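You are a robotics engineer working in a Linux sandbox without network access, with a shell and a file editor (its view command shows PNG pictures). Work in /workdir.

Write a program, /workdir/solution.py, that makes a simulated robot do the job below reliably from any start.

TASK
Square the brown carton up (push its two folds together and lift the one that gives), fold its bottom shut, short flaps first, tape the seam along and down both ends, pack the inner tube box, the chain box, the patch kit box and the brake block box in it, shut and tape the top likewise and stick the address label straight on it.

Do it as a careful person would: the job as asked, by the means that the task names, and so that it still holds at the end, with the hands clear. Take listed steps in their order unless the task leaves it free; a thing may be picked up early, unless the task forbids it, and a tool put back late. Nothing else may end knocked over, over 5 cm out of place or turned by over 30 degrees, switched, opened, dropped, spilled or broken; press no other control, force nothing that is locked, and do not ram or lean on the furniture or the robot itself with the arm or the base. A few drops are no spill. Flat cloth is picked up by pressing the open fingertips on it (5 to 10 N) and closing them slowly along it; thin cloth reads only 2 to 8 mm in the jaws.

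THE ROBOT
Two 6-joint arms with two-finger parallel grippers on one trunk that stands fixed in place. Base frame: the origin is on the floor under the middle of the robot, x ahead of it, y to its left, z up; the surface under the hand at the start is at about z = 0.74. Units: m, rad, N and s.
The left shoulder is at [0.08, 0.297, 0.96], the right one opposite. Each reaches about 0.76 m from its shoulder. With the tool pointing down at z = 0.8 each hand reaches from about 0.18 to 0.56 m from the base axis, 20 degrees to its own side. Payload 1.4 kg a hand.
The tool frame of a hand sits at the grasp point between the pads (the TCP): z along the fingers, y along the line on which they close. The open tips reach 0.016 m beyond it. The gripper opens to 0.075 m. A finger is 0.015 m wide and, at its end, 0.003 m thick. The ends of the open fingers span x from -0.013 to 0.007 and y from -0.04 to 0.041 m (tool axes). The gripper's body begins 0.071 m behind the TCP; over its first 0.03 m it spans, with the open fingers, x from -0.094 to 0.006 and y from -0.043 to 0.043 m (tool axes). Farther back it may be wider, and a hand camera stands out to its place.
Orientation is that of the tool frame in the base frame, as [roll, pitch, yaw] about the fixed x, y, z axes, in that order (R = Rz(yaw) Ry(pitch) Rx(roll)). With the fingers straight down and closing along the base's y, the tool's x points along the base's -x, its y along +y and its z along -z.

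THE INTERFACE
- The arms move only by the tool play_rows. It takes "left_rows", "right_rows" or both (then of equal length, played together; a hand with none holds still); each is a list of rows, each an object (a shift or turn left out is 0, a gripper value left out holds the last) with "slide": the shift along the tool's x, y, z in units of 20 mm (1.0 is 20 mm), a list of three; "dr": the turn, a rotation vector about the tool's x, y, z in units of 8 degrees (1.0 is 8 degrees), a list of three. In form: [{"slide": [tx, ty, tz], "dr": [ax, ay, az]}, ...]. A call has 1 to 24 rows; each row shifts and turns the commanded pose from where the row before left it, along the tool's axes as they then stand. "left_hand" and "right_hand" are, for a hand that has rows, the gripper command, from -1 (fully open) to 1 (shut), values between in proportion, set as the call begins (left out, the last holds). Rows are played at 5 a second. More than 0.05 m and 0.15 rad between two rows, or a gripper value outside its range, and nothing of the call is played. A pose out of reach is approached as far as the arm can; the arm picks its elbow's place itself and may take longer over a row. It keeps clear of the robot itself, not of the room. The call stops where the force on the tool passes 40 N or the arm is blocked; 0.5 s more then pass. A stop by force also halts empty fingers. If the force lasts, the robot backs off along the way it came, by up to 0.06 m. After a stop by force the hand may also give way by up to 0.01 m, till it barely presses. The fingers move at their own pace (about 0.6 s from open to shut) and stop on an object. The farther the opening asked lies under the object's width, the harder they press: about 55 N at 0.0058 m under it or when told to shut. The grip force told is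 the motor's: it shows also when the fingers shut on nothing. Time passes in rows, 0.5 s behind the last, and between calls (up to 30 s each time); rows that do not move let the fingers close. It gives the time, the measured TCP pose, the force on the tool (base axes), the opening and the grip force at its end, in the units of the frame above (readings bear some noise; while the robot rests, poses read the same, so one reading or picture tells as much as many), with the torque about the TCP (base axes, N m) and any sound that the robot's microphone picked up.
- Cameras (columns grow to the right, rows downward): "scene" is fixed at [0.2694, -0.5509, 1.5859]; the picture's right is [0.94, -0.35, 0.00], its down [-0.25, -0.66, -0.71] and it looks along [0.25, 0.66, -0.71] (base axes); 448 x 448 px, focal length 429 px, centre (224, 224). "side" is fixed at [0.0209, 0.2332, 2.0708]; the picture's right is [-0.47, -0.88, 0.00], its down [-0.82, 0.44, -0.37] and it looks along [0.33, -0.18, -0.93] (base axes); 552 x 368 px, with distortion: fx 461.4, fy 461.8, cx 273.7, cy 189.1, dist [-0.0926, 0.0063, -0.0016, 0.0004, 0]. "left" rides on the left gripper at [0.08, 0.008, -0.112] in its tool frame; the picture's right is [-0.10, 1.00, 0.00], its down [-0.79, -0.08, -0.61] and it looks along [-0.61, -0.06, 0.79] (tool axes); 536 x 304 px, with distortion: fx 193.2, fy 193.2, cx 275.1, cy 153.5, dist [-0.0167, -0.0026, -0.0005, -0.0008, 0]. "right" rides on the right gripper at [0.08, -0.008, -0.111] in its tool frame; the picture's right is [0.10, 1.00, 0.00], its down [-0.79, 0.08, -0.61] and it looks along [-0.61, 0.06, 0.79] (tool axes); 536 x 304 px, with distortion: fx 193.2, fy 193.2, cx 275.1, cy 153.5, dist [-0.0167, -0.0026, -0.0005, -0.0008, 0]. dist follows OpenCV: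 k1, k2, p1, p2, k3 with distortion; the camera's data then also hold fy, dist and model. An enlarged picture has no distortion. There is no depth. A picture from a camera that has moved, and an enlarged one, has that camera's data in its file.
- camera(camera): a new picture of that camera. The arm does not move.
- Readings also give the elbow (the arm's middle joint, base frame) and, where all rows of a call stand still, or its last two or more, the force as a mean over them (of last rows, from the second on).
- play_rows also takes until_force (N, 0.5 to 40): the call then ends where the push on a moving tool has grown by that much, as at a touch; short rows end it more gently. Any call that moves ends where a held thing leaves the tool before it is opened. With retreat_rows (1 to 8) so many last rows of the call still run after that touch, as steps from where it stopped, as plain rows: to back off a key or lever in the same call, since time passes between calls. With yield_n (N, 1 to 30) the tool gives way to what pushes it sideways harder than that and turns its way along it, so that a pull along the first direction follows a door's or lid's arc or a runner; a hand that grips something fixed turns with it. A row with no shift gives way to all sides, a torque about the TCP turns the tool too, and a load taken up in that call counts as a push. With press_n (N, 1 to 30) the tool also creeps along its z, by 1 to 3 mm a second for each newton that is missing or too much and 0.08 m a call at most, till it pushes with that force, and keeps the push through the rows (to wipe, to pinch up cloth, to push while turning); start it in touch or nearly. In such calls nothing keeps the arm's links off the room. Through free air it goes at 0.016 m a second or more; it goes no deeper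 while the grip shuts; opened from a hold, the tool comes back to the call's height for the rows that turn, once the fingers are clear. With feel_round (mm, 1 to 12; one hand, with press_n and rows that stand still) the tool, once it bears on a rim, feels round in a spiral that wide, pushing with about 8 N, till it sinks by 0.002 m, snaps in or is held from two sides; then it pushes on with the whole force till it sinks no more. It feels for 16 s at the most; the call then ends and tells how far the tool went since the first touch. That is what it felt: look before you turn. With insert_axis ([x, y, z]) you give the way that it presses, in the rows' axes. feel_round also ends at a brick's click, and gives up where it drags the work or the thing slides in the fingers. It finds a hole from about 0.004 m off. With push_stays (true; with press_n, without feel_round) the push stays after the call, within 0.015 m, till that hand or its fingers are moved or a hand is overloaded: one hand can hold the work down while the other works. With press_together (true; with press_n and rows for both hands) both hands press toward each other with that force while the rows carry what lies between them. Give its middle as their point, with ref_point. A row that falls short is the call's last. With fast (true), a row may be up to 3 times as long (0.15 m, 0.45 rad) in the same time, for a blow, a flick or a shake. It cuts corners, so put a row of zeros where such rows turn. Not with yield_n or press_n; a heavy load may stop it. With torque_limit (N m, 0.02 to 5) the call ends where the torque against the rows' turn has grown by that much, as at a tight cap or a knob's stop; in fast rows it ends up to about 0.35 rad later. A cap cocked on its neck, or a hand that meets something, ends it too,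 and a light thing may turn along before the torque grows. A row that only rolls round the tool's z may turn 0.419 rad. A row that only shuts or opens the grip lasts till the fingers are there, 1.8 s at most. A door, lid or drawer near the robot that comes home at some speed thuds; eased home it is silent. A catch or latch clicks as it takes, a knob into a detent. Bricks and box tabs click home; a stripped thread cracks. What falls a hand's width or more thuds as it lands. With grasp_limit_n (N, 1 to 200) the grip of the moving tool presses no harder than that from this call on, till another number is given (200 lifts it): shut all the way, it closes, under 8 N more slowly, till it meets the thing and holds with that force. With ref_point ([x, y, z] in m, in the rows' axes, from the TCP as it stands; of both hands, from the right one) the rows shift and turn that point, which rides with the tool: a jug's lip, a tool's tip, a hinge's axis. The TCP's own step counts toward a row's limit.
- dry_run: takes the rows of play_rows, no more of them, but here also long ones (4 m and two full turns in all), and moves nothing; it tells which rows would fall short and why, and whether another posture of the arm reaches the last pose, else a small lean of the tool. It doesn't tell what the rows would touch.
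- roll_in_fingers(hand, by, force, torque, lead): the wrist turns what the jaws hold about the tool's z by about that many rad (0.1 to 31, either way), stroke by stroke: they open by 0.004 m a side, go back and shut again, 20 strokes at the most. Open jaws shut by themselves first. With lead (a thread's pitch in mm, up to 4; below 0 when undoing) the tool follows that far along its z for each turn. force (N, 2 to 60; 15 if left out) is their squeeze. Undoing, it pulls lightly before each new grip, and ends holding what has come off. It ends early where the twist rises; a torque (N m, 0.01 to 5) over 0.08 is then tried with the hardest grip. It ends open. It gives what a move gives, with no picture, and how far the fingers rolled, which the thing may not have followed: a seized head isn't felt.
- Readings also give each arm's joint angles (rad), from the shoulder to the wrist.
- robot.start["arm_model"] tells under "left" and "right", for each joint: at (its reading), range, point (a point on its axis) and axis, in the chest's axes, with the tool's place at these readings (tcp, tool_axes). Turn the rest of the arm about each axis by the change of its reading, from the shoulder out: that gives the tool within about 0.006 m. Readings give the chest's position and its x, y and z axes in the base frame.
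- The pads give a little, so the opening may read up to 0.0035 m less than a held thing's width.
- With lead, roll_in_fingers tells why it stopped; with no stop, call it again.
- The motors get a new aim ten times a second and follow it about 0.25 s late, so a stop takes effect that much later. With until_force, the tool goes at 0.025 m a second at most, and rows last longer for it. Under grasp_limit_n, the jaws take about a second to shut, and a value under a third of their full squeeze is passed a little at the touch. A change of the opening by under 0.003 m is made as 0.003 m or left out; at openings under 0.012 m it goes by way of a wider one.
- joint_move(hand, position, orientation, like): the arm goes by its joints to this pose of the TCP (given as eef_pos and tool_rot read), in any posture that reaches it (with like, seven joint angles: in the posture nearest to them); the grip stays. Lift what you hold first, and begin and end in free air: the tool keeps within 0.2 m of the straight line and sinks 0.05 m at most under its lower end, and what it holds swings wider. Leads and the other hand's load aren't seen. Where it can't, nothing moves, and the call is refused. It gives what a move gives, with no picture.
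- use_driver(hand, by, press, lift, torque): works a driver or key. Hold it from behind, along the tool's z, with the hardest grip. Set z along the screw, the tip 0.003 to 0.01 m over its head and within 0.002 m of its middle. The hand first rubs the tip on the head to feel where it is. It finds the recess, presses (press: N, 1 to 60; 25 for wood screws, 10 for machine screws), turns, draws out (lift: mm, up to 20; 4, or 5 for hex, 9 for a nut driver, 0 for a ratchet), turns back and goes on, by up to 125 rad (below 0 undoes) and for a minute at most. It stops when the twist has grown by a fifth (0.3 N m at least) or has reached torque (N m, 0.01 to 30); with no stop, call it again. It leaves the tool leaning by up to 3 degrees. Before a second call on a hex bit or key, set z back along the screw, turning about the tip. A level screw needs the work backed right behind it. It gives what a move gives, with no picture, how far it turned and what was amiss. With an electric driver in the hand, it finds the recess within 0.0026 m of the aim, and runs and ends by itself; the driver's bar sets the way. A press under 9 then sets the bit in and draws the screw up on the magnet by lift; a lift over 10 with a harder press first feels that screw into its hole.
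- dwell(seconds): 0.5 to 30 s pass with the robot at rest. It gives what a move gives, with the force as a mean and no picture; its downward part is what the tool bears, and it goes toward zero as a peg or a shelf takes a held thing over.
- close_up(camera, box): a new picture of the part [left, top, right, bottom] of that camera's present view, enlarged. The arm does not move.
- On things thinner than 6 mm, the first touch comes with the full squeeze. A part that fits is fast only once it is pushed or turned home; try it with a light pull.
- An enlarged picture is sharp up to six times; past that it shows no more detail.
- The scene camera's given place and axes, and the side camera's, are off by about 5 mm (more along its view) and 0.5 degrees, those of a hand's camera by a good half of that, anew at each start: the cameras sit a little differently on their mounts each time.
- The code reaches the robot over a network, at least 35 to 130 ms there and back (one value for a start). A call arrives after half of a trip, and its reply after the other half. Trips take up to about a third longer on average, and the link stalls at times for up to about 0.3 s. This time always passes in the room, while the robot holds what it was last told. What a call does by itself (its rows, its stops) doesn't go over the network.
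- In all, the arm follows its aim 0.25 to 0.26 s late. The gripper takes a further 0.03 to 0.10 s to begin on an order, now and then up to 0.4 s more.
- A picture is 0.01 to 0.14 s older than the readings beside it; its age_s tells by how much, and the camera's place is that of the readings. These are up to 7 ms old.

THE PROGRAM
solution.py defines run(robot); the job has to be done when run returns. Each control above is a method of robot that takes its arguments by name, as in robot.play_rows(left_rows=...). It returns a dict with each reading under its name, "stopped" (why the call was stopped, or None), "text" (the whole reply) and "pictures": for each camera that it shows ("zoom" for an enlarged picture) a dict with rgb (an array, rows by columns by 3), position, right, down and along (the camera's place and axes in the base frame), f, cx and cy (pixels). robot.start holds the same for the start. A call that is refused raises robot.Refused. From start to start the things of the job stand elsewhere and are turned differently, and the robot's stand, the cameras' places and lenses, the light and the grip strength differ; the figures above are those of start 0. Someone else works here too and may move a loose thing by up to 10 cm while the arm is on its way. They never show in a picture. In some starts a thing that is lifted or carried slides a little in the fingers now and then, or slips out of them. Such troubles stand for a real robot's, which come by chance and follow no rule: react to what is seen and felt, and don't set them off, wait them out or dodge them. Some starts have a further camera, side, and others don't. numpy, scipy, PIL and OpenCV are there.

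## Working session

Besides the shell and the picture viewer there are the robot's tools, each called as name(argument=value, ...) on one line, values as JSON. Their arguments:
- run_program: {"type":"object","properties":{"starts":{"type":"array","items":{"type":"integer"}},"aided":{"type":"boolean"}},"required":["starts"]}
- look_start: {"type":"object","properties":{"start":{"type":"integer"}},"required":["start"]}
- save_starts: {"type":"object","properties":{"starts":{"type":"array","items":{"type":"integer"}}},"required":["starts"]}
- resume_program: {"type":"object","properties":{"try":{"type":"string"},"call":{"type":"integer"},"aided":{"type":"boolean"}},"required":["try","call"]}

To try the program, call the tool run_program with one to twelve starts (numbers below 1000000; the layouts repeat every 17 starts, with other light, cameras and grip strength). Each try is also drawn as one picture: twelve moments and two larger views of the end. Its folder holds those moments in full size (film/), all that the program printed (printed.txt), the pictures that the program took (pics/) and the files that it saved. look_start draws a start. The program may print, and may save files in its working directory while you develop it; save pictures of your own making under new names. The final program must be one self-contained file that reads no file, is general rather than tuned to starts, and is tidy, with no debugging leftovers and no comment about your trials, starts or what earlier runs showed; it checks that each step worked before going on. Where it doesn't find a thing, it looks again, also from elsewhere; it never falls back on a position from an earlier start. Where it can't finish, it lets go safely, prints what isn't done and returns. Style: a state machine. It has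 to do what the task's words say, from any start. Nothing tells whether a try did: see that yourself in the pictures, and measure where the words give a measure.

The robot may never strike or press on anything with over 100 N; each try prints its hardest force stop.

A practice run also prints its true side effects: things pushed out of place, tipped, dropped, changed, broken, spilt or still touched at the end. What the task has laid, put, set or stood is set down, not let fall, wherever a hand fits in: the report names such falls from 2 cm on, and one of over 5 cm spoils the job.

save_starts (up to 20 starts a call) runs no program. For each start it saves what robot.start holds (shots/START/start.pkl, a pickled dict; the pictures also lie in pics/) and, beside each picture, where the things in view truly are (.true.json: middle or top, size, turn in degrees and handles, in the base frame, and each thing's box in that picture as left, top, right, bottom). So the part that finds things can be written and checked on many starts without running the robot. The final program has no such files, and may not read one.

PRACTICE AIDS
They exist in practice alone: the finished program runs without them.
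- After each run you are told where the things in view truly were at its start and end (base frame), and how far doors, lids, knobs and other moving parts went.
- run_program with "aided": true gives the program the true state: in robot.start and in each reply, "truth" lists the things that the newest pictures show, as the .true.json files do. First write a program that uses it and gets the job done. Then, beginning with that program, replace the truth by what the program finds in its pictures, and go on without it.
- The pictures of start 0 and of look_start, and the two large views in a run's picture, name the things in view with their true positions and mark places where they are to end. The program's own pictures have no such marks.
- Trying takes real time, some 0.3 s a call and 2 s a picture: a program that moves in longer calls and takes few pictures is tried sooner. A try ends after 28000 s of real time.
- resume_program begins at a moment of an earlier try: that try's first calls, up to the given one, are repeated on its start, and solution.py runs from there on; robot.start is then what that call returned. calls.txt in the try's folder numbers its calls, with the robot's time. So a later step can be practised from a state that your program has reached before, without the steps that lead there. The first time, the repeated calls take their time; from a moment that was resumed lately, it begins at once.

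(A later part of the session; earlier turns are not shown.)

```bash
cd /workdir; cat src/30* src/35* 
```

```text
# ---------------------------------------------------------------- posture planning

def clearance(centres, radii, blocks, others=None):
    """The least gap, less each block's margin, from a stack of sphere sets to blocks and other spheres."""
    least = np.full(centres.shape[:-2], 1.0)
    flat = centres.reshape(-1, 3).astype(np.float32)
    for block in blocks:
        outside = np.abs((flat - np.float32(block.centre)) @ np.float32(block.axes)) - np.float32(block.half)
        x, y, z = outside.T
        gap = np.sqrt(np.maximum(x, 0) ** 2 + np.maximum(y, 0) ** 2 + np.maximum(z, 0) ** 2)
        gap += np.minimum(np.maximum(np.maximum(x, y), z), 0)
        least = np.minimum(least, (gap.reshape(centres.shape[:-1]) - radii).min(-1) - block.margin)
    if others is not None:
        places, sizes = np.float32(others[0]), np.float32(others[1])
        square = dot(flat, flat)[:, None] - 2 * flat @ places.T + dot(places, places)
        gap = (np.sqrt(np.maximum(square, 0)) - sizes).min(-1)
        least = np.minimum(least, (gap.reshape(centres.shape[:-1]) - radii).min(-1))
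    return least


def room_of(arm, q, command, blocks, others, opening=None):
    """An arm's clearance as it truly stands, and as the robot reckons it from its commands."""
    true, radii = arm.spheres(q, opening)
    told = arm.spheres(command, opening)[0] - arm.shift
    return np.minimum(clearance(true, radii, blocks, others and (others.true, others.radii + 0.01)),
                      clearance(told, radii, TRUNK, others and (others.told, others.radii + 0.015)))


def all_attitudes():
    """Tool frames spread over every direction from straight down to a little over level."""
    frames = []
    for lean in range(0, 106, 15):
        count = max(1, round(24 * np.sin(lean * DEG)))
        toward, roll = grid(np.arange(count) * 360 / count, np.arange(0, 360, 20))
        frames.append(turn(UP, toward) @ turn(LEFT, -lean) @ turn(UP, roll) @ DOWN)
    return np.concatenate(frames)


ATTITUDES = all_attitudes()
STEEP = ATTITUDES[ATTITUDES[:, 2, 2] < -0.85]
UNFIT = 50.0    # a plan that costs this much breaks a joint stop or runs into something

Sweep = namedtuple('Sweep', 'true told radii')
Stage = namedtuple('Stage', 'aims blocks cost others', defaults=(0.0, None))
Stage.__doc__ = 'One waypoint: a stack of aims to choose from, the obstacles then, and a cost for each aim.'


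def touch_aims(point, direction, attitudes=ATTITUDES, force=0.0):
    """Aims that put the leading corner of the shut fingertips on a point, pushing along a direction."""
    corner = TIP_CORNERS[np.argmax(direction @ attitudes @ TIP_CORNERS.T, -1)]
    return Aim(point, attitudes, corner, force * direction)


def placed(aims, frame):
    """Aims that are given in a thing's own frame, in the base frame."""
    return Aim(frame.centre + aims.point @ frame.axes.T, frame.axes @ aims.axes, aims.at, aims.force @ frame.axes.T)


def carried(aim, old, new):
    """An aim that has gone along with a thing from its old pose to its new one."""
    return placed(Aim((aim.point - old.centre) @ old.axes, old.axes.T @ aim.axes, aim.at, aim.force @ old.axes), new)


def pick(aims, index):
    count = max(len(aims.axes) if aims.axes.ndim == 3 else 1, len(np.atleast_2d(aims.point)))
    return Aim(*(np.broadcast_to(part, (count,) + shape)[index]
                 for part, shape in zip(aims, ((3,), (3, 3), (3,), (3,)))))


def stack(aims):
    return Aim(*map(np.array, zip(*aims)))


def sweep_of(arm, q, command, opening=None):
    (true, radii), (told, _) = arm.spheres(q, opening), arm.spheres(command, opening)
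    return Sweep(true.reshape(-1, 3), told.reshape(-1, 3) - arm.shift, np.resize(radii, true.size // 3))


def swept(arm, aims, opening=None):
    """The spheres of an arm at all these aims together."""
    return sweep_of(arm, arm.solve(stack(aims)), arm.command_for(stack(aims)), opening)


def posture_costs(arm, stage, opening=None):
    """The joints for each aim of a stage, and a cost that grows near stops and obstacles."""
    q, command = np.atleast_2d(arm.solve(stage.aims), arm.command_for(stage.aims))
    slack = joint_slack(command)
    cost = 15 * np.maximum(0.3 - slack, 0) ** 2 + UNFIT * (slack < 0.03) + stage.cost
    worth = np.argsort(cost)[:max(20, np.sum(cost < UNFIT))]
    gap = np.full(len(q), -0.05)
    gap[worth] = room_of(arm, q[worth], command[worth], stage.blocks, stage.others, opening)
    return q, cost + 4000 * np.maximum(0.015 - gap, 0) ** 2 + UNFIT * (gap < 0)


def way_cost(arm, aims, blocks, opening=None, others=None):
    costs = posture_costs(arm, Stage(stack(aims), blocks, 0, others), opening)[1]
    return costs.max() + costs.mean()


def choose(arm, stages, opening=None, rigid=False):
    """The cheapest smooth run of aims, one from each stage (if rigid, the same one), and its cost."""
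    solved = [posture_costs(arm, stage, opening) for stage in stages]
    if rigid:
        costs = np.array(np.broadcast_arrays(*(cost for _, cost in solved)))
        total = costs.max(0) + costs.mean(0)
        return [pick(stage.aims, total.argmin()) for stage in stages], total.min()
    kept = [np.argsort(cost)[:400] for _, cost in solved]
    total, came_from = solved[0][1][kept[0]], []
    for i in range(1, len(stages)):
        before, after = solved[i - 1][0][kept[i - 1]], solved[i][0][kept[i]]
        change = dot(before, before)[:, None] - 2 * before @ after.T + dot(after, after)
        options = total[:, None] + 3 * change + 6 * change ** 2
        came_from.append(options.argmin(0))
        total = options.min(0) + solved[i][1][kept[i]]
    route = [total.argmin()]
    for links in came_from[::-1]:
        route.insert(0, links[route[0]])
    return [pick(stage.aims, keep[i]) for stage, keep, i in zip(stages, kept, route)], total.min()


def best_of(plans, what):
    """The cheapest of some (plan, cost) pairs, provided that it can be carried out."""
    plan, cost = min(plans, key=lambda pair: pair[1])
    if cost >= UNFIT:
        raise Trouble(f'no posture serves to {what}')
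    return plan


def search(options, rate, enough):
    """Rate (option, cost) pairs further, cheapest first, until one adds little enough; give the best pair."""
    best = (None, np.inf)
    for option, cost in sorted(options, key=lambda pair: pair[1])[:30]:
        if best[1] <= cost + enough or best[0] and cost >= UNFIT:
            break
        plan, more = rate(option)
        best = min(best, (plan, cost + more), key=lambda pair: pair[1])
    return best


def find_route(arm, start, goal, blocks, others):
    """Joint vectors that lead through free air from one posture to another."""
    def room(q):
        return room_of(arm, q, q - arm.offset, blocks, others)

    def free(a, b, count=13):
        """Whether the straight way in joint space keeps its distance; less will do near an end that has less."""
        a, b = np.broadcast_arrays(a, b)
        part = np.linspace(0, 1, count)
        gaps = room(a[..., None, :] + (b - a)[..., None, :] * part[:, None])
        span = norm((b - a) * LEVERS)[..., None]
        needed = [np.maximum(gap + 0.06 * away, np.minimum(gap + 0.3 * away, 0.004)) - 0.002
                  for gap, away in ((gaps[..., :1], span * part), (gaps[..., -1:], span * (1 - part)))]
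        return np.all(gaps >= np.minimum(0.012, np.minimum(*needed)), -1)

    def routes():
        yield [goal]
        random = np.random.default_rng(0)
        for spread in (0.03, 0.07, 0.14, 0.22):
            stops = start + (goal - start) * random.beta(0.6, 0.6, (500, 1)) + random.normal(0, spread, (500, 6)) / LEVERS
            stops = stops[joint_slack(arm.reading_for(stops)) > 0.1]
            stops = stops[(room(stops) > 0.02) & (stops[:, 1:4].sum(1) > 0.3)][:150]
            stops = stops[np.argsort(norm((stops - start) * LEVERS) + norm((stops - goal) * LEVERS))]
            from_start, to_goal = free(start, stops), free(stops, goal)
            yield from ([stop, goal] for stop in stops[from_start & to_goal])
            for first in stops[from_start][:12]:
                yield from ([first, second, goal] for second in stops[to_goal][:25][free(first, stops[to_goal][:25])][:3])

    for route in routes():
        if all(free(a, b, 3 + int(norm((b - a) * LEVERS) / 0.003)) for a, b in zip([start] + route, route)):
            return route
    raise Trouble(f'the {arm.name} arm has no free way')


# ---------------------------------------------------------------- holds and pushes
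# Each plan gives the aims of one hand through one piece of work, and their cost.

ASTRIDE = 0.04      # the opening of the jaws that take the carton past square
FIRST_BEND = 65     # how far the first long flap is bent by the jaws, degrees
SEAM_SPOT = 0.07    # where the left hand holds the seam, from its middle


def jaws_along(closing, leans, side_leans=(0,)):
    """Tool frames that close along a level direction and lean about it, with a cost for tipping sideways."""
    lean, side_lean, flip = grid(leans, side_leans, (-1, 1))
    z = turn(np.cross(UP, closing), side_lean) @ turn(closing, lean) @ -UP
    return axes_from(z, np.cross(closing, z) * flip[:, None]), 0.1 * np.abs(side_lean)


def flat_frame(carton):
    """On the table under the middle of the wall that the carton lies on, with x toward the left fold."""
    lowest = min((carton.wall(side).centre for side in LONG_SIDES), key=lambda centre: centre[2])
    return Block(vec(*lowest[:2], TABLE), axes_from(UP, carton.along()), ZERO)


def opened(carton, corner):
    """The lying carton at another corner angle, with the wall that it lies on left in place."""
    other = carton.changed(corner=corner)
    return other.changed(other.centre + flat_frame(carton).centre - flat_frame(other).centre).resting()


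def sprung_back(carton):
    """The carton as it is likely to be once nothing holds it."""
    if not carton.upper_end():
        return opened(carton, max(2, carton.corner - 60))
    return carton.changed(flaps={key: angle / 2 for key, angle in carton.flaps.items() if key[1] == carton.upper_end()})


def tilted(carton, angle):
    """The flat carton lifted at its right fold as a whole."""
    fold = flat_frame(carton).centre + LENGTH / 2 * carton.along()
    tilt = turn(np.cross(UP, carton.along()), angle)
    return carton.changed(fold + tilt @ (carton.centre - fold), tilt @ carton.axes)


def fold_aim(arm, carton, spot, corner, squeeze=0.0, back=0.0, above=0.0):
    """Shut fingertips on this hand's fold of the carton, as it opens to a corner angle."""
    left_fold = vec(LENGTH / 2, 0, BOARD)
    right_fold = vec(-LENGTH / 2 - WIDTH * np.cos(corner * DEG), 0, BOARD + WIDTH * np.sin(corner * DEG))
    push, inward = squeeze * unit(left_fold - right_fold), -arm.side * AHEAD
    point, push, lean = (left_fold, -push[0] * AHEAD, 52 if corner > 93 else 35) if arm.side > 0 else (right_fold, push, 24)
    point = point - back * inward + above * UP + spot * LEFT
    axes = axes_from(inward * np.sin(lean * DEG) - UP * np.cos(lean * DEG), LEFT)
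    return placed(Aim(point, axes, touch_aims(point, inward, axes).at * vec(0, 1, 1), push), flat_frame(carton))


def astride_aim(arm, carton, spot, corner, press=0.0, back=0.0, above=0.0):
    """Open jaws astride the upper right fold: one fingertip on the top wall, the other behind the right wall."""
    depth = ASTRIDE * np.sin(24 * DEG) - BOARD
    inside = min(0.003, (depth * np.cos(corner * DEG) - BOARD) / np.sin(corner * DEG))
    aim = fold_aim(arm, carton, spot, corner, 0, back - inside, above - depth)
    return aim._replace(at=TIP - ASTRIDE / 2 * LEFT, force=-press * UP)


def fold_spot(world, arm, carton):
    """Where along its fold a hand has the most room to square the carton up, and the cost of it."""
    def cost(spot):
        way = [fold_aim(arm, carton, spot, *moment) for moment in ((carton.corner, 0, 0.012), (carton.corner, 20), (90, 3))]
        way.append(fold_aim(arm, carton, spot, 108, 2) if arm.side > 0 else astride_aim(arm, carton, spot, 137, 5))
        return way_cost(arm, way, world.clutter(), 0) + 300 * spot ** 2

    return min(((spot, cost(spot)) for spot in np.linspace(-0.03, 0.03, 5)), key=lambda pair: pair[1])


def drag_plan(world, arm, point, poses, others=None):
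    """Shut fingertips that come down on a point of the carton, draw it through its poses and lift off."""
    moments = [(poses[0], 0.03, 0), (poses[0], 0, 0)] + [(pose, 0, 5) for pose in poses]
    moments += [(poses[-1], 0, 0), (poses[-1], 0.05, 0)]
    return choose(arm, [Stage(carried(touch_aims(point + above * UP, -UP, STEEP, force), poses[0], pose),
                              world.clutter(), 2 * (1 + STEEP[:, 2, 2]), others)
                        for pose, above, force in moments], 0, rigid=True)


def tipping(carton, goal, tip):
    """The poses of a carton that is lifted a little, tipped about its long axis and set down at a goal."""
    poses = [carton.toward(goal, part) for part in np.linspace(0, 1, 10)]
    poses = [pose.changed(axes=turn(pose.along(), tip * i / 9) @ pose.axes).resting(0.012) for i, pose in enumerate(poses)]
    return [carton] + poses + [poses[-1].resting(-0.002)]


def squeeze_plan(world, arm, poses):
    """Shut fingertips on a short wall, from before the touch through the carton's poses to after it.

    They hold best when they meet the wall at a slant, with the back of one finger toward it.
    """
    carton = poses[0]
    wall = carton.wall(carton.left_side() if arm.side > 0 else 2 - carton.left_side())
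    inward = unit(carton.centre - wall.centre) @ carton.axes
    lean, toward, roll = grid((57, 60), np.arange(0, 360, 5), np.arange(0, 360, 5))
    axes = axes_from(inward, UP) @ turn(UP, toward) @ turn(LEFT, lean) @ turn(UP, roll)
    axes = axes[np.abs(axes[:, :, 0] @ inward + 0.05) < 0.2]
    balance = np.average([block.centre for block in carton.blocks()], 0,
                         [block.half.prod() for block in carton.blocks()])
    point = (wall.centre + BOARD / 2 * wall.axes[:, 0] + balance - 2 * carton.centre) @ carton.axes
    moments = [(carton, 0.025, 0), (carton, 0, 0)] + [(pose, 0, 8) for pose in poses]
    moments += [(poses[-1], 0, 0), (poses[-1], 0.025, 0)]
    return choose(arm, [Stage(placed(touch_aims(point - gap * inward, inward, axes, force), pose), world.around())
                        for pose, gap, force in moments], 0, rigid=True)


def short_flap_plan(world, arm, carton, side, reach, others=None):
    """Shut fingertips that fold a short flap in and past level, keeping to their half of the carton."""
    end, out = carton.upper_end(), unit(carton.wall(side).centre - carton.centre)
    start, stages = carton.flaps[side, end], []
    angles = [start - 20, *(start + (90 - start) * vec(0, 0.11, 0.22, 0.33, 0.5, 0.67, 0.83, 1))]
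    angles += [102, 112 if end == BOTTOM else 105, 102]
    for angle in angles:
        bent = carton.changed(flaps={(k, end): max(angle, carton.flaps[k, end]) for k in SHORT_SIDES})
        face = bent.flap(side, end).axes[:, 0]
< truncated lines 289-290 >
..., 1)) / DEG
        axes = ATTITUDES[(lean < 70) & ((lean > 50) & (np.abs(ATTITUDES[:, :, 0] @ face) < 0.3) | (angle > 25))]
        blocks = world.around() + [bent.wall(k)._replace(margin=0.004) for k in range(4)]
        blocks += [bent.flap(k, end)._replace(margin=-0.01 if k == side or bent.flaps[k, end] > 80 else 0.004)
                   for k in range(4)]
        blocks.append(Block(carton.centre - 0.2 * out, axes_from(UP, out), vec(0.2, 0.25, 0.6), 0.008))
        stages.append(Stage(touch_aims(point + BOARD / 2 * face, -face, axes, np.clip(angle - start, 0, 20) / 5),
                            blocks, 0.3 * (-axes[:, :, 2] @ face) * (angle < 60)))
    return choose(arm, stages[:-1] + [stages[-1]._replace(others=others)], 0)


def span_plan(world, arm, carton, away):
    """Open jaws that take the left short flap down and then hold both, clear of the long flap `away`."""
    side, end = carton.left_side(), carton.upper_end()
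    out, stages = unit(carton.wall(side).centre - carton.centre), []
    axes, _ = jaws_along(out, np.arange(-50, 51, 5))
    for angle in (30, 50, 65, 80, 95):
        point = (carton.hinge(side, end) + 0.0725 * (UP * np.cos(angle * DEG) - out * np.sin(angle * DEG))
                 - 0.039 * out + BOARD / 2 * UP - 0.005 * carton.wall(away).axes[:, 0])
        blocks = world.around() + carton.blocks()[:4]
        blocks += [carton.flap(away, end, max(45 * (angle > 90), carton.flaps[away, end])), carton.flap(4 - away, end)]
        stages.append(Stage(Aim(point, axes, touch_aims(point, -UP, axes).at * vec(1, 0, 1),
                                -UP * np.clip(angle - 60, 0, 30) / 6), blocks))
    return choose(arm, stages, OPEN, rigid=True)


def pinch_plan(world, arm, carton, side, angles, others=None, leave=0.05):
    """Jaws that come down over a long flap, bend it through some angles and draw off it again."""
    end = carton.upper_end()
    spot, lean, flip = grid(np.linspace(-0.096, 0.096, 7), np.arange(-80, 81, 5), (-1, 1))
    z = turn(AHEAD, lean) @ -UP
    axes, stages = axes_from(z, np.cross(AHEAD, z) * flip[:, None]), []
    for angle, back in [(angles[0], 0.05)] + [(angle, 0) for angle in angles] + [(angles[-1], leave)]:
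        flap = carton.flap(side, end, angle)
        blocks = [block._replace(margin=-0.003) for block in carton.bent([side], angle).blocks()]
        stages.append(Stage(placed(Aim((0.018 + back) * UP + spot[:, None] * LEFT, axes), flap),
                            world.around() + blocks + [flap._replace(half=flap.half + back * AHEAD)], 0, others))
    return choose(arm, stages, 0.014, rigid=True)


def seam_plan(world, arm, carton, others, taping):
    """Jaws that bear on both long flaps across the seam and take them down; also their opening at each aim.

    They keep clear of the other arm, first as it holds a flap and then as it comes taping.
    """
    end, lid = carton.upper_end(), carton.lid()
    start = min(carton.flaps[side, end] for side in LONG_SIDES) - 3
    axes, cost = jaws_along(lid.axes[:, 1], np.arange(-50, 51, 5), (-5, 0, 5))
    cost = cost + 2 * np.maximum(axes[:, 2, 2] + 0.87, 0)
    moments = [(start, 0.05, 0)] + [(start + (68 - start) * part, 0, 5 * part) for part in (0, 0.35, 0.7, 1)]
    stages, openings = [], []
    for angle, above, force in moments + [(80, 0, 5.5), (90, 0, 6)]:
        flaps = [carton.flap(side, end, max(angle, carton.flaps[side, end] - 3)) for side in LONG_SIDES]
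        high, low = sorted((flap.centre + flap.axes @ vec(BOARD / 2, 0, 0.019) for flap in flaps), key=lambda p: -p[2])
        across = (low - high) @ lid.axes[:, 1]
        openings.append(min(OPEN, abs(across)))
        point = high + np.sign(across) * openings[-1] / 2 * lid.axes[:, 1] + SEAM_SPOT * lid.axes[:, 0] + above * UP
        push = -force * sum(flap.axes[:, 0] * (angle >= carton.flaps[side, end] - 3) for side, flap in zip(LONG_SIDES, flaps))
        stages.append(Stage(Aim(point, axes, touch_aims(point, -UP, axes).at * vec(1, 0, 1), push * vec(0.5, 0.5, 1)),
                            world.around() + carton.blocks()[:4], cost, taping if angle == 90 else others if angle < 70 else None))
    aims, cost = choose(arm, stages, OPEN, rigid=True)
    return (aims, openings), cost


def second_bend_plan(world, arm, carton, side, others):
    """The second long flap bent as far as the first one leaves room for, and eased back."""
    start = carton.flaps[side, carton.upper_end()]
    return search([(angle, (68 - angle) / 2) for angle in (68, 63, 58)], lambda angle: pinch_plan(
        world, arm, carton, side, [*np.linspace(start, angle, 5), 0.55 * angle], others), 5)


def shutting_cost(world, left, right, carton, first):
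    """The cost of all the holds that shut the upper end, with this long flap before the other."""
    side = carton.left_side()
    span, cost = span_plan(world, left, carton, first)
    spanning = swept(left, span[-1:], OPEN)
    hold, more = pinch_plan(world, right, carton.bent(SHORT_SIDES, 92), first, (0, 30, FIRST_BEND), spanning, 0)
    holding, half_shut = swept(right, hold[-1:], 0.022), carton.bent(SHORT_SIDES, 88).bent([first], FIRST_BEND)
    cost += more
    for plan in (lambda: second_bend_plan(world, left, half_shut, 4 - first, holding),
                 lambda: seam_plan(world, left, half_shut.bent([4 - first], 30), holding, None),
                 lambda: short_flap_plan(world, left, carton, side, 0.062),
                 lambda: short_flap_plan(world, right, carton, 2 - side, 0.052, spanning)):
        cost += plan()[1] if cost < UNFIT else UNFIT
    return cost


def brace_plan(world, arm, lid, others):
    """Shut fingertips that press the carton to the table beside the seam."""
    index, along, across = grid(np.arange(len(STEEP)), (-0.06, -0.02, 0.02, 0.06), (-0.048, 0.048))
    point = lid.centre + np.c_[along, -across] @ lid.axes[:, :2].T
    cost = 3 * np.abs(along - 0.02) + 2 * (1 + STEEP[index, 2, 2])
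    return choose(arm, [Stage(touch_aims(point + above * UP, -UP, STEEP[index], force), world.around(), cost, spheres)
                        for above, force, spheres in ((0.03, 0, None), (0, 13, others))], 0, rigid=True)


def gun_hold(lean, flipped):
    """A hold on the gun's handle, in the gun's frame; flipped, the hand camera looks over the roll."""
    along = -0.06 if flipped else 0.001 * lean - 0.082
    return Aim(vec(along, HANDLE[1], -0.002), turn(LEFT, -lean) @ DOWN @ turn(UP, 180 * flipped))


def roller_aim(hold, lid, along, height, slope, ahead=0.0, up=0.0):
    """The gun's roller at a place in the seam's plane, with the gun sloping down to it from its handle."""
    axes = axes_from(LEFT, -vec(np.cos(slope * DEG), 0, np.sin(slope * DEG))) @ hold.axes
    return placed(Aim(vec(along, 0, height), axes, (ROLLER - hold.point) @ hold.axes, vec(ahead, 0, up)), lid)


# Places of the roller, as (along the seam, over the lid, slope of the gun, push along the seam, push upward).
WALL_RUN, WALL_DEPTH = LENGTH / 2 + BOARD + ROLLER_RADIUS, 0.045
TAPE_BEFORE = (-WALL_RUN - 0.02, -WALL_DEPTH, 79, 0, 0)
TAPE_UP = [(-WALL_RUN, -WALL_DEPTH, 79, 0, 0), (-WALL_RUN, -WALL_DEPTH, 79, 4, 0), (-WALL_RUN, -0.015, 79, 4, 0),
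           (-WALL_RUN, -0.003, 79, 2.5, 0), (-0.122, 0.0085, 79, 2, -1.5), (-0.1135, 0.012, 79, 1, -4),
           (-0.015, 0.012, 92, 1, -4.5)]
TAPE_OFF = [(WALL_RUN + 0.012, -0.04, 42, 0, 0), (WALL_RUN + 0.045, -0.02, 56, 0, 0), (WALL_RUN + 0.05, 0.045, 60, 0, 0)]


def tape_along(slope):
    return [(0.03, 0.012, 70, 1, -4.5), (0.06, 0.012, 45, 1, -4.5), (0.085, 0.012, slope, 0.5, -4)]


def tape_down(slope):
    return [(0.108, 0.012, slope, 0.5, -4), (0.122, 0.0085, slope, 0, -1), (WALL_RUN, -0.003, slope, 0, 0),
            (WALL_RUN, -0.005, slope, -4, 0), (WALL_RUN, 0.004 - WALL_DEPTH, slope + 6, -4, -0.5),
            (WALL_RUN, 0.004 - WALL_DEPTH, slope + 6, 0, 0)]


def with_gun(arm, hold):
    loaded = copy(arm)
    loaded.load(hold, GUN_SPHERES, GUN_WEIGHT, ROLL)
    loaded.opening = 0.02
    return loaded


def taping_plan(world, left, right, lid, holds):
    """A hold on the gun and its slope at the far wall, low enough for the left arm to reach over it."""
    options, blocks = [], world.around()
    for hold in holds:
        loaded = with_gun(right, hold)
        start = way_cost(loaded, [roller_aim(hold, lid, *place) for place in [TAPE_BEFORE] + TAPE_UP], blocks)
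        for slope in range(0, 36, 5) if start < UNFIT else (20,):
            way = [roller_aim(hold, lid, *place) for place in tape_along(slope) + tape_down(slope) + TAPE_OFF]
            options.append(((hold, slope, swept(loaded, way[3:9])), start + way_cost(loaded, way, blocks) + 0.02 * slope))
    return search(options, lambda option: (option[:2], brace_plan(world, left, lid, option[2])[1]), 2.5)


TAPING_HOLDS = [gun_hold(lean, True) for lean in range(-12, 13, 3)]


def box_holds(half):
    """Holds on a box, in its own frame, with the camera on either side."""
    lean, along, about = grid(np.arange(-40, 41, 4), np.linspace(-1, 1, 5) * (half[0] / 3 + 0.002), (0, 180))
    return Aim(np.outer(along, AHEAD) + (half[2] - 0.017) * UP, turn(UP, about) @ turn(LEFT, lean) @ DOWN, TIP)


def jaws_for(box):
    return min(OPEN, 2 * box.half[1] + 0.024)


def hold_costs(arm, box, blocks):
    """The cost of each hold on a box that lies on the table."""
    holds = box_holds(box.half)
    return 40 * np.abs(holds.point[:, 0]) + np.max([posture_costs(
        arm, Stage(shifted(placed(holds, box), above * UP), blocks), jaws_for(box))[1] for above in (0, 0.05)], 0)


def way_in(arm, laid, floor):
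    """Aims that bring a held box from over the standing flaps down to where it is laid."""
    def at_height(height):
        return shifted(laid, (TABLE + height - laid.point[..., 2:]) * UP)

    return [shifted(at_height(0.225), 0.05 * arm.side * floor.axes[:, 0]), at_height(0.15), shifted(laid, 0.015 * UP), laid]


def slot_costs(world, arm, carton, name, holds=None, brush=0.0):
    """For each hold on a box, the cost of laying it in its place, if the hand may brush the carton by so much."""
    holds, names, arm = holds or box_holds(SLOTS[name].half), list(SLOTS), copy(arm)
    arm.unload()
    about = turn(UP, 180 * (holds.axes[:, 0, 0] * arm.side < 0))
    laid = placed(Aim(SLOTS[name].centre + dot(about, holds.point[:, None]), about @ holds.axes, TIP), carton.floor())
    blocks = world.all_but('carton', *names) + [block._replace(margin=-brush) for block in carton.blocks()]
    blocks += [moved(SLOTS[k], ORIGIN, carton.floor()) for k in names[:names.index(name)]]
    return 2 * np.max([posture_costs(arm, Stage(aims, blocks), 2 * SLOTS[name].half[1] + 0.008)[1]
                       for aims in way_in(arm, laid, carton.floor())], 0)


def packer_of(arms, name):
    """Between the standing flaps a hand fits only when it leans, so each hand packs the far half of the carton."""
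    return arms[int(SLOTS[name].centre[0] > 0)]


def pack_plan(world, arms, name):
    """The arm and the hold to take a box with; and a better place on the table, if it cannot go straight in."""
    box, packer, blocks = world.things[name], packer_of(arms, name), [TABLE_TOP] + world.all_but(name)
    inside, here = slot_costs(world, packer, world.carton, name), {arm: hold_costs(arm, box, blocks) for arm in arms}
    options = [(packer, None, here[packer] + inside)]
    for x, y, course in zip(*grid(np.arange(0.24, 0.5, 0.04), np.arange(0.08, 0.34, 0.04), range(0, 180, 30))):
        pose = box._replace(centre=vec(x, y, box.centre[2]), axes=turn(UP, course))
        if options[0][2].min() > 10 and x > world.table_edge + 0.06 and clearance(corners_of(pose), 0, blocks[1:]) > 0.02:
            after = 6 + np.min(hold_costs(packer, pose, blocks) + inside)
            options += [(arm, way_round, after + here[arm] + hold_costs(arm, way_round, blocks))
                        for arm in arms if after + here[arm].min() < min(option[2].min() for option in options)
                        for way_round in (pose, pose._replace(axes=turn(UP, course + 180)))]
    arm, place, costs = min(options, key=lambda option: option[2].min())
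    return (arm, pick(box_holds(box.half), costs.argmin()), place), costs.min()


def free_place(world, arm, name, hold, home):
    """A free place on the table for a held thing, as near to where it came from as can be."""
    places = [home._replace(centre=home.centre + vec(x, y, 0)) for x, y in zip(*grid(*[np.arange(-0.12, 0.13, 0.04)] * 2))]
    return best_of([(place, 50 * apart(place, home) + UNFIT * (place.centre[0] < min(home.centre[0], world.table_edge + 0.07))
                     + way_cost(arm, [placed(hold, place), shifted(placed(hold, place), 0.07 * UP)], world.all_but()))
                    for place in places], f'put the {name} down')


# Places of the fingertips that hold the label, as (along the label, over it, how far the fingers point down).
LABEL_BEFORE, LABEL_HOLD, LABEL_OFF = (-0.077, 0, 25), (-0.037, 0, 25), (-0.137, 0.05, 25)
LABEL_DOWN = [(-0.01, 0.08, 25), (-0.01, 0.055, 25), (-0.025, 0.035, 28), (-0.033, 0.018, 30), (-0.035, 0.006, 33)]
LABEL_AWAY = [(-0.035, 0.01, 33), (-0.07, 0.02, 33), (-0.16, 0.06, 33)]
LABEL_SPHERES = np.array([[x, y, z, 0.022] for x, z in ((-0.02, 0), (0.015, -0.04)) for y in (-0.02, 0.02)])


def label_aim(label, along, height, pitch):
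    return placed(Aim(vec(along, 0, height), axes_from(turn(LEFT, pitch) @ AHEAD, -LEFT), TIP), label)


def label_place(carton):
    """The label in the middle of the nearer flap, with its long side along the seam."""
    return moved(Block(WIDTH / 4 * LEFT, turn(UP, 180), LABEL_HALF), ORIGIN, carton.lid())


def dab_plan(world, arm, label, along, others=None):
    """Shut fingertips that come down on a part of the label, press it and lift off."""
    point = label.centre + along * label.axes[:, 0]
    return choose(arm, [Stage(touch_aims(point + above * UP, -UP, STEEP, force), world.around(), 2 * (1 + STEEP[:, 2, 2]), others)
                        for above, force in ((0.03, 0), (0, 0), (0, 6), (0, 0), (0.03, 0))], 0, rigid=True)


def can_work(world, arms, carton, boxes, shut):
    """Whether the work that is left to do on the standing carton can be done where it stands."""
    (left, right), carton = arms, carton.bent(range(4), 0)
    steps = [lambda name=name: slot_costs(world, packer_of(arms, name), carton, name).min() for name in boxes]
    if carton.upper_end() == TOP:
        label = label_place(carton)
        laying = [label_aim(label, *place) for place in LABEL_DOWN + LABEL_AWAY]
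        steps += [lambda: way_cost(left, laying, world.around(), 0),
                  lambda: dab_plan(world, right, label, 0.035, swept(left, laying[4:5], 0))[1]]
    if not shut:
        steps += [lambda: taping_plan(world, left, right, carton.lid(), TAPING_HOLDS)[1],
                  lambda: min(shutting_cost(world, left, right, carton, first) for first in LONG_SIDES)]
    return all(step() < UNFIT for step in steps)
```

```bash
cd /workdir; cat src/40* src/50*
```

```text
# ---------------------------------------------------------------- motion

def shifted(aim, shift, force=ZERO):
    return aim._replace(point=aim.point + shift, force=force)


def blend(a, b, part):
    """The aim that lies this part of the way from a to b, with b's tool point going straight."""
    start = a.point + a.axes @ (b.at - a.at)
    return Aim(start + (b.point - start) * part, a.axes @ rotation(rotation_vector(a.axes.T @ b.axes) * part),
               b.at, a.force + (b.force - a.force) * part)


class Hands:
    """Turns aims in true coordinates into rows for the robot, and keeps track of the replies."""

    def __init__(self, robot):
        self.robot = robot
        self.left, self.right = self.arms = Arm('left'), Arm('right')
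        self.reply = None
        self.note(robot.start)
        for arm in self.arms:
            self.restart(arm)

    def other(self, arm):
        return self.right if arm is self.left else self.left

    def note(self, reply):
        self.reply = reply
        for arm in self.arms:
            axes = Rotation.from_euler('xyz', reply[arm.name + '_tool_rot']).as_matrix()
            arm.read = arm.joints(np.array(reply[arm.name + '_eef_pos']), axes)

    def width(self, arm):
        return self.reply[arm.name + '_gripper_width']

    @staticmethod
    def restart(arm):
        """Take the measured pose as the commanded one, as the robot does after a stop."""
        arm.sent = arm.wanted = arm.read
        arm.aim = arm.measured()
        arm.lead, arm.trim = np.zeros(6), np.zeros(6)

    def hold_still(self, arm):
        """Command the pose that the arm has come to, since after a fault the last command is not known."""
        with suppress(self.robot.Refused):
            self.note(self.robot.joint_move(hand=arm.name, position=list(self.reply[arm.name + '_eef_pos']),
                                            orientation=list(self.reply[arm.name + '_tool_rot'])))
        self.restart(arm)

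    @staticmethod
    def row(arm, aim):
        """The row that takes an arm on to the next aim."""
        wanted = arm.command_for(aim)
        arm.trim = arm.trim * np.exp(-np.abs(wanted + arm.trim - arm.wanted).max() / 0.5)
        wanted = wanted + arm.trim
        arm.lead = np.clip(arm.lead + 5 * (wanted - arm.wanted), -LEAD, LEAD)
        sent = np.clip(wanted + arm.lead, LOWER + 0.01, UPPER - 0.01)
        old, new = arm.chain(arm.sent), arm.chain(sent)
        arm.aim, arm.wanted, arm.sent = aim, wanted, sent
        return {'slide': ((new.position - old.position) @ old.axes / 0.02).tolist(),
                'dr': (rotation_vector(old.axes.T @ new.axes) / (8 * DEG)).tolist()}

    def move(self, paths, step=0.025, grip=None, rest=0, **options):
        """Take the arms through their aims side by side, at most `step` metres a row."""
        grip = grip or {}
        paths = {arm: path if isinstance(path, list) else [path] for arm, path in paths.items()}
        paths = {**{arm: [arm.aim] for arm in grip}, **paths}
        ways = {arm: [arm.aim] for arm in paths}
        for i in range(max(map(len, paths.values()))):
            goals = {arm: path[min(i, len(path) - 1)] for arm, path in paths.items()}
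            count = 1
            for arm, goal in goals.items():
                old = arm.chain(arm.command_for(ways[arm][-1]) if i else arm.sent)
                new = arm.chain(arm.command_for(goal) + (0 if i else arm.trim + arm.lead))
                angle = norm(rotation_vector(old.axes.T @ new.axes))
                count = max(count, int(np.ceil(max(norm(new.position - old.position) / step,
                                                   angle / min(0.085, 7 * step)))))
            for arm, goal in goals.items():
                ways[arm] += [blend(ways[arm][-1], goal, k / count) for k in range(1, count + 1)]
        ways = {arm: way[1:] + way[-1:] * rest for arm, way in ways.items()}
        for arm, opening in grip.items():
            arm.opening = opening
            options[arm.name + '_hand'] = float(np.clip(1 - 2 * opening / OPEN, -1, 1))
        for first in range(0, max(map(len, ways.values())), 24):
            rows = {arm.name + '_rows': [self.row(arm, aim) for aim in way[first:first + 24]]
                    for arm, way in ways.items()}
            try:
                self.note(self.robot.play_rows(**rows, **options))
                fault = self.reply['stopped'] or ('out of reach' in self.reply['text'] and 'out of reach')
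            except self.robot.Refused as refusal:
                fault = refusal
            if fault:
                for arm in self.arms:
                    self.hold_still(arm)
                raise Trouble(f'a move was cut short: {fault}')

    def settle(self, *arms, within=0.0015, tries=3):
        """Trim away what friction has left between the aim and the tool, except along its push."""
        for _ in range(tries):
            unsettled = []
            for arm in arms:
                q = arm.solve(arm.aim)
                levers = arm.levers(q, arm.aim.at)
                error = q - arm.true_joints(arm.read) + SAG * (levers @ arm.aim.force + arm.load_torque(q))
                if arm.aim.force.any():
                    along = levers @ arm.aim.force
                    error -= along / STIFFNESS * (along @ error) / (along @ (along / STIFFNESS))
                if norm(error @ levers) > within or np.abs(error).max() > 10 * within:
                    arm.trim = arm.trim + 0.8 * np.clip(error, -0.04, 0.04)
                    unsettled.append(arm)
            if not unsettled:
                return
            self.move({arm: arm.aim for arm in unsettled})

    def grip(self, arm, opening, force=200):
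        """Open or shut the jaws where they are, and give the width that they come to."""
        self.move({}, grip={arm: opening}, rest=3 if force == 200 else 7, grasp_limit_n=force)
        return self.width(arm)

    def feel_table(self, aims):
        """Set shut fingertips on the table; give, for each hand, by how much its height reads too great."""
        def lowest(aim):
            return (aim.point + (TIP_CORNERS - aim.at) @ aim.axes.T)[:, 2].min() - TABLE

        aims = {arm: shifted(aim, -lowest(aim) * UP) for arm, aim in aims.items()}
        self.move({arm: [shifted(aim, 0.006 * UP), shifted(aim, -0.003 * UP, -3 * UP), shifted(aim, -0.002 * UP, -UP)]
                   for arm, aim in aims.items()}, step=0.008)
        heights = {arm: lowest(arm.measured()) for arm in aims}
        self.move({arm: shifted(aim, (heights[arm] + 0.004) * UP) for arm, aim in aims.items()})
        return heights

    def draw_back(self, point, blocks):
        """Ease each hand that is close to something back along its fingers, and away from a point."""
        for arm in self.arms:
            if clearance(*arm.spheres(arm.true_joints(arm.read)), blocks) < 0.015:
                away = 0.015 * unit(arm.aim.point - point) + 0.01 * UP - 0.035 * arm.aim.axes[:, 2] * (len(arm.cargo) == 0)
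                self.move({arm: [shifted(arm.aim, ZERO), shifted(arm.aim, away)]}, step=0.01)

    def spheres_of_other(self, arm):
        other = self.other(arm)
        return sweep_of(other, other.true_joints(other.read), other.sent)

    def travel(self, arm, goal, blocks, opening=None, rest=0):
        """Take one arm through free air to an aim; the jaws narrow before it sets out, or widen when it is there."""
        if opening is not None and opening < arm.opening:
            self.grip(arm, opening)
        q, path = arm.solve(arm.aim), []
        if room_of(arm, arm.solve(goal), arm.command_for(goal), [], self.spheres_of_other(arm)) < -0.008:
            raise Trouble(f'the {arm.name} arm would run into the robot')
        for stop in find_route(arm, q, arm.solve(goal), blocks, self.spheres_of_other(arm)):
            count = int(np.ceil(np.abs(stop - q).max() / 0.17 + 1e-9))
            path += [arm.aim_of(q + (stop - q) * k / count) for k in range(1, count + 1)]
            q = stop
        if norm(arm.command_for(goal) - arm.command_for(arm.aim)) > 1e-4:
            self.move({arm: path[:-1] + [goal]}, step=0.04, rest=rest)
        if opening is not None and opening > arm.opening:
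            self.grip(arm, opening)


# ---------------------------------------------------------------- pictures

# Colours as (warmth, greenness, lightness); the first two count from the card's, the last from the table's.
PALETTE = {'card': (0, 0, 0.1), 'wood': (-0.23, -0.02, 0), 'plaster': (-0.35, -0.04, 0.25),
           'white': (-0.42, -0.05, 0.7), 'dark': (-0.42, -0.05, -0.6), 'blue': (-1.05, -0.09, -0.1),
           'green': (-0.45, 0.33, 0), 'yellow': (0.5, 0.32, 0), 'red': (0.4, -0.37, 0),
           'tape': (0.42, 0.06, 0), 'orange': (0.72, -0.03, 0.1)}

Look = namedtuple('Look', 'parts evidence creased', defaults=(False,))
Look.__doc__ = "How a thing shows: its blocks at a pose, and how much each colour speaks for it."
Edges = namedtuple('Edges', 'index pixels across')


def evidence(**weights):
    return vec(*[weights.get(name, -1) for name in PALETTE])


def colours_of(rgb):
    red, green, blue = np.moveaxis(np.log(cv2.GaussianBlur(np.float32(rgb), (0, 0), 0.7) + 8), -1, 0)
    return np.stack([red - blue, green - (red + blue) / 2, (red + green + blue) / 3], -1)


def tint_of(colours):
    """The colour of card to a camera, from where the peaks of card, wood and grey things lie."""
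    warmth = max(np.arange(0.3, 0.68, 0.01), key=lambda card: sum(
        np.sum(np.abs(colours[:, 0] - card - PALETTE[name][0]) < 0.03) ** 0.5 for name in ('card', 'wood', 'dark')))
    return np.median(colours[np.abs(colours[:, 0] - warmth) < 0.05], 0) * vec(1, 1, 0)


def depths(origin, rays, blocks):
    """How far along each ray the first of the blocks lies."""
    nearest, rays = np.full(len(rays), np.inf), np.float32(rays.T)
    for block in blocks:
        slope = 1 / (np.float32(block.axes.T) @ rays + 1e-12)
        middle, half = np.float32((block.centre - origin) @ block.axes)[:, None], np.float32(block.half)[:, None]
        enter, leave = (middle * slope - half * np.abs(slope)).max(0), (middle * slope + half * np.abs(slope)).min(0)
        nearest = np.where((enter > 0) & (enter < leave), np.minimum(enter, nearest), nearest)
    return nearest


@lru_cache(maxsize=None)
def edge_pattern(half):
    """Points on the longer edges of a block, each followed by the direction of its edge."""
    rows, spacing = [], np.clip(max(half) / 8, 0.006, 0.03)
    for axis in np.flatnonzero(np.array(half) > 0.004):
        count = int(np.ceil(2 * half[axis] / spacing))
        points = np.stack(grid((2 * np.arange(count) + 1) / count - 1, (-1, 1), (-1, 1)), -1)
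        rows += [[*point, *LEVEL[axis]] for point in np.roll(points, axis, 1) * half]
    return np.array(rows)


def edges_of(blocks):
    patterns = [(block, edge_pattern(tuple(block.half))) for block in blocks]
    return (np.vstack([block.centre + pattern[:, :3] @ block.axes.T for block, pattern in patterns]),
            np.vstack([pattern[:, 3:] @ block.axes.T for block, pattern in patterns]))


def pose_in(data):
    return Block(vec(*data['position']), axes_from(vec(*data['along']), vec(*data['right'])), ZERO)


class Camera:
    """The scene camera, or the one on an arm's hand."""

    def __init__(self, name, data, arm=None):
        self.name, self.arm = name, arm
        self.mount = arm and moved(pose_in(data), Block(*arm.chain(arm.read)[:2], ZERO), ORIGIN)
        self.error = np.zeros(6)    # shift and turn on its mount
        self.tint = None


class Picture:
    """A picture, where it was taken from, and what of it the arms hide."""

    STRIDE = 4

    def __init__(self, camera, data, hands):
        self.camera, arm = camera, camera.arm
        self.focal, self.middle = vec(data['f'], data.get('fy', data['f'])), vec(data['cx'], data['cy']) - 0.5
        lens = np.r_[np.c_[np.diag(self.focal), self.middle], [UP]]
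        self.colours = colours_of(cv2.undistort(data['rgb'], lens, np.array(data.get('dist', np.zeros(5)))))
        self.size = vec(*self.colours.shape[1::-1])
        self.given = pose_in(data)
        self.reading = arm and arm.joints(*moved(ORIGIN, camera.mount, self.given)[:2])
        self.place()
        self.lattice = np.stack(grid(*(np.arange(0, size, self.STRIDE) for size in self.size)), -1)
        self.arms = self.arm_depths(hands)
        self.shares = self.image = self.cover = None

    def place(self):
        """Work out the camera's true pose from the present calibration."""
        camera, pose = self.camera, self.given
        if camera.arm:
            pose = moved(camera.mount, ORIGIN, Block(*camera.arm.aim_of(camera.arm.true_joints(self.reading))[:3]))
        self.pose = moved(Block(camera.error[:3], rotation(camera.error[3:]), ZERO), ORIGIN, pose)

    def project(self, points):
        local = (points - self.pose.centre) @ self.pose.axes
        return self.middle + self.focal * local[..., :2] / np.maximum(local[..., 2:], 1e-3), local[..., 2]

    def rays(self, pixels):
        return ((pixels - self.middle) / self.focal) @ self.pose.axes[:, :2].T + self.pose.axes[:, 2]

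    def depths(self, pixels, blocks):
        return depths(self.pose.centre, self.rays(pixels), blocks)

    def arm_depths(self, hands):
        rays, nearest = self.rays(self.lattice), np.full(len(self.lattice), 9.0)
        length = norm(rays)
        for arm in hands.arms:
            centres, radii = arm.spheres(arm.true_joints(arm.read), hands.width(arm))
            for centre, radius in zip(centres - self.pose.centre, radii + 0.005):
                along = rays @ centre / length
                inside = radius ** 2 - centre @ centre + along ** 2
                enter = (along - np.sqrt(np.abs(inside))) / length
                nearest = np.where((inside > 0) & (enter > 0.02), np.minimum(enter, nearest), nearest)
        return nearest

    def attend(self, look, others):
        """Get ready to look for a thing that these other blocks may hide."""
        if self.shares is None:
            colours = self.colours - np.float32(self.camera.tint)
            colours[..., 2] -= np.median(np.r_[colours[np.abs(colours[..., 0] + 0.17) < 0.13][::7, 2], 4.6])
            colours = np.moveaxis(colours, -1, 0)
            gaps = np.stack([sum((weight * (part - value)) ** 2 for part, value, weight in zip(colours, colour, (1, 1.5, 0.2)))
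                             for colour in PALETTE.values()])
            self.shares = (gaps + 1e-4) ** -2
            self.shares /= self.shares.sum(0)
        self.image = np.tensordot(np.float32(look.evidence), self.shares, 1)
        self.cover = np.minimum(self.arms, self.depths(self.lattice, others))

    def shows(self, pixels, depth):
        cell = np.clip(np.rint(pixels / self.STRIDE), 0, (self.size - 1) // self.STRIDE).astype(int)
        cover = self.cover.reshape(int(np.ceil(self.size[0] / self.STRIDE)), -1)[cell[..., 0], cell[..., 1]]
        return (depth > 0.02) & (depth < cover) & np.all((pixels > 1) & (pixels < self.size - 2), -1)

    @staticmethod
    def sample(image, pixels):
        return cv2.remap(image, np.float32(pixels), None, cv2.INTER_LINEAR, borderMode=cv2.BORDER_REPLICATE)

    def evidence_at(self, points):
        pixels, depth = self.project(points)
        return self.sample(self.image, pixels) * self.shows(pixels, depth)

    def agreement(self, blocks, point):
        """The areas within the blocks' outline that speak for and against them, as if they lay at this point."""
        votes = self.image[::self.STRIDE, ::self.STRIDE].T.ravel()[self.depths(self.lattice, blocks) < self.cover]
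        depth = max(self.project(point)[1], 0.6 * norm(point - self.pose.centre))
        return vec(votes[votes > 0].sum(), -votes[votes < 0].sum()) * (self.STRIDE * depth / self.focal[0]) ** 2

    def match(self, blocks, reach, creased):
        """Find the blocks' edges in the picture, within a reach (in metres) of where they should be."""
        points, ways = edges_of(blocks)
        pixels, depth = self.project(points)
        index = np.flatnonzero(self.shows(pixels, depth) & (depth < self.depths(pixels, blocks) + 0.002))
        pixels, depth = pixels[index], depth[index]
        along = unit(self.project(points[index] + 1e-3 * ways[index])[0] - pixels + 1e-9)
        across = along[:, ::-1] * vec(1, -1)
        if not len(index):
            return Edges(index, pixels, across)
        before, behind = (np.isfinite(self.depths(pixels + side * across, blocks)) for side in (-1, 1))
        outward, radius = before * 1.0 - behind, np.maximum(reach * self.focal[0] / depth, 3.5)
        places = np.linspace(-1.4, 1.4, 43)
        lines = pixels[:, None] + (radius[:, None] * places)[..., None] * across[:, None]
        offsets = places[:, None] - places[6:-6]
        kernel = -offsets * np.exp(-(offsets / 0.22) ** 2)
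        kernel /= np.abs(kernel).sum(0) / 2

        def steps(image):
            return np.mean([self.sample(image, lines + side * along[:, None]) for side in (-1.5, 0, 1.5)], 0) @ kernel

        light = np.tanh(np.abs(steps(self.colours[..., 2])) / 0.25)
        strength = np.maximum(outward[:, None] * steps(self.image), 0) * (0.6 + light)
        strength += light * (outward == 0)[:, None] * (creased and reach < 0.013)
        best = np.argmax(strength * (1 - 0.4 * places[6:-6] ** 2), 1)
        near = strength ** 4 * (np.abs(np.arange(31) - best[:, None]) <= 2) + 1e-12
        found = (strength[np.arange(len(best)), best] > 0.3) & (best > 0) & (best < 30)
        pixels = pixels + (radius * (near @ places[6:-6]) / near.sum(1))[:, None] * across
        return Edges(index[found], pixels[found], (across * depth[:, None] / self.focal[0])[found])


def fit(model, spread, pictures, reaches, creased):
    """The parameters at which the edges of a model's blocks lie on those in the pictures, and how many do.

    The spread tells how far each parameter is likely to be from zero.
    """
    x, moves = np.zeros(np.count_nonzero(spread)), np.diag(spread)[spread > 0]

    def misses(x):
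        points = edges_of(model(x @ moves))[0]
        return np.concatenate([dot(picture.project(points[edges.index])[0] - edges.pixels, edges.across)
                               for picture, edges in zip(pictures, found)])

    for reach in reaches:
        blocks = model(x @ moves)
        found = [picture.match(blocks, reach, creased) for picture in pictures]
        miss, step = misses(x), 0 * x
        slopes = np.array([(misses(x + 0.01 * way) - miss) / 0.01 for way in np.eye(len(x))])
        for scale in reach * vec(1, 0.5, 0.25, 0.25, 0.25):
            weight = 0.25 / (scale ** 2 + (miss + step @ slopes) ** 2)
            step = np.linalg.solve(slopes * weight @ slopes.T + np.eye(len(x)), -slopes * weight @ miss - x)
        x = x + step
    return x @ moves, np.sum(np.abs(miss + step @ slopes) < 0.0015)
```

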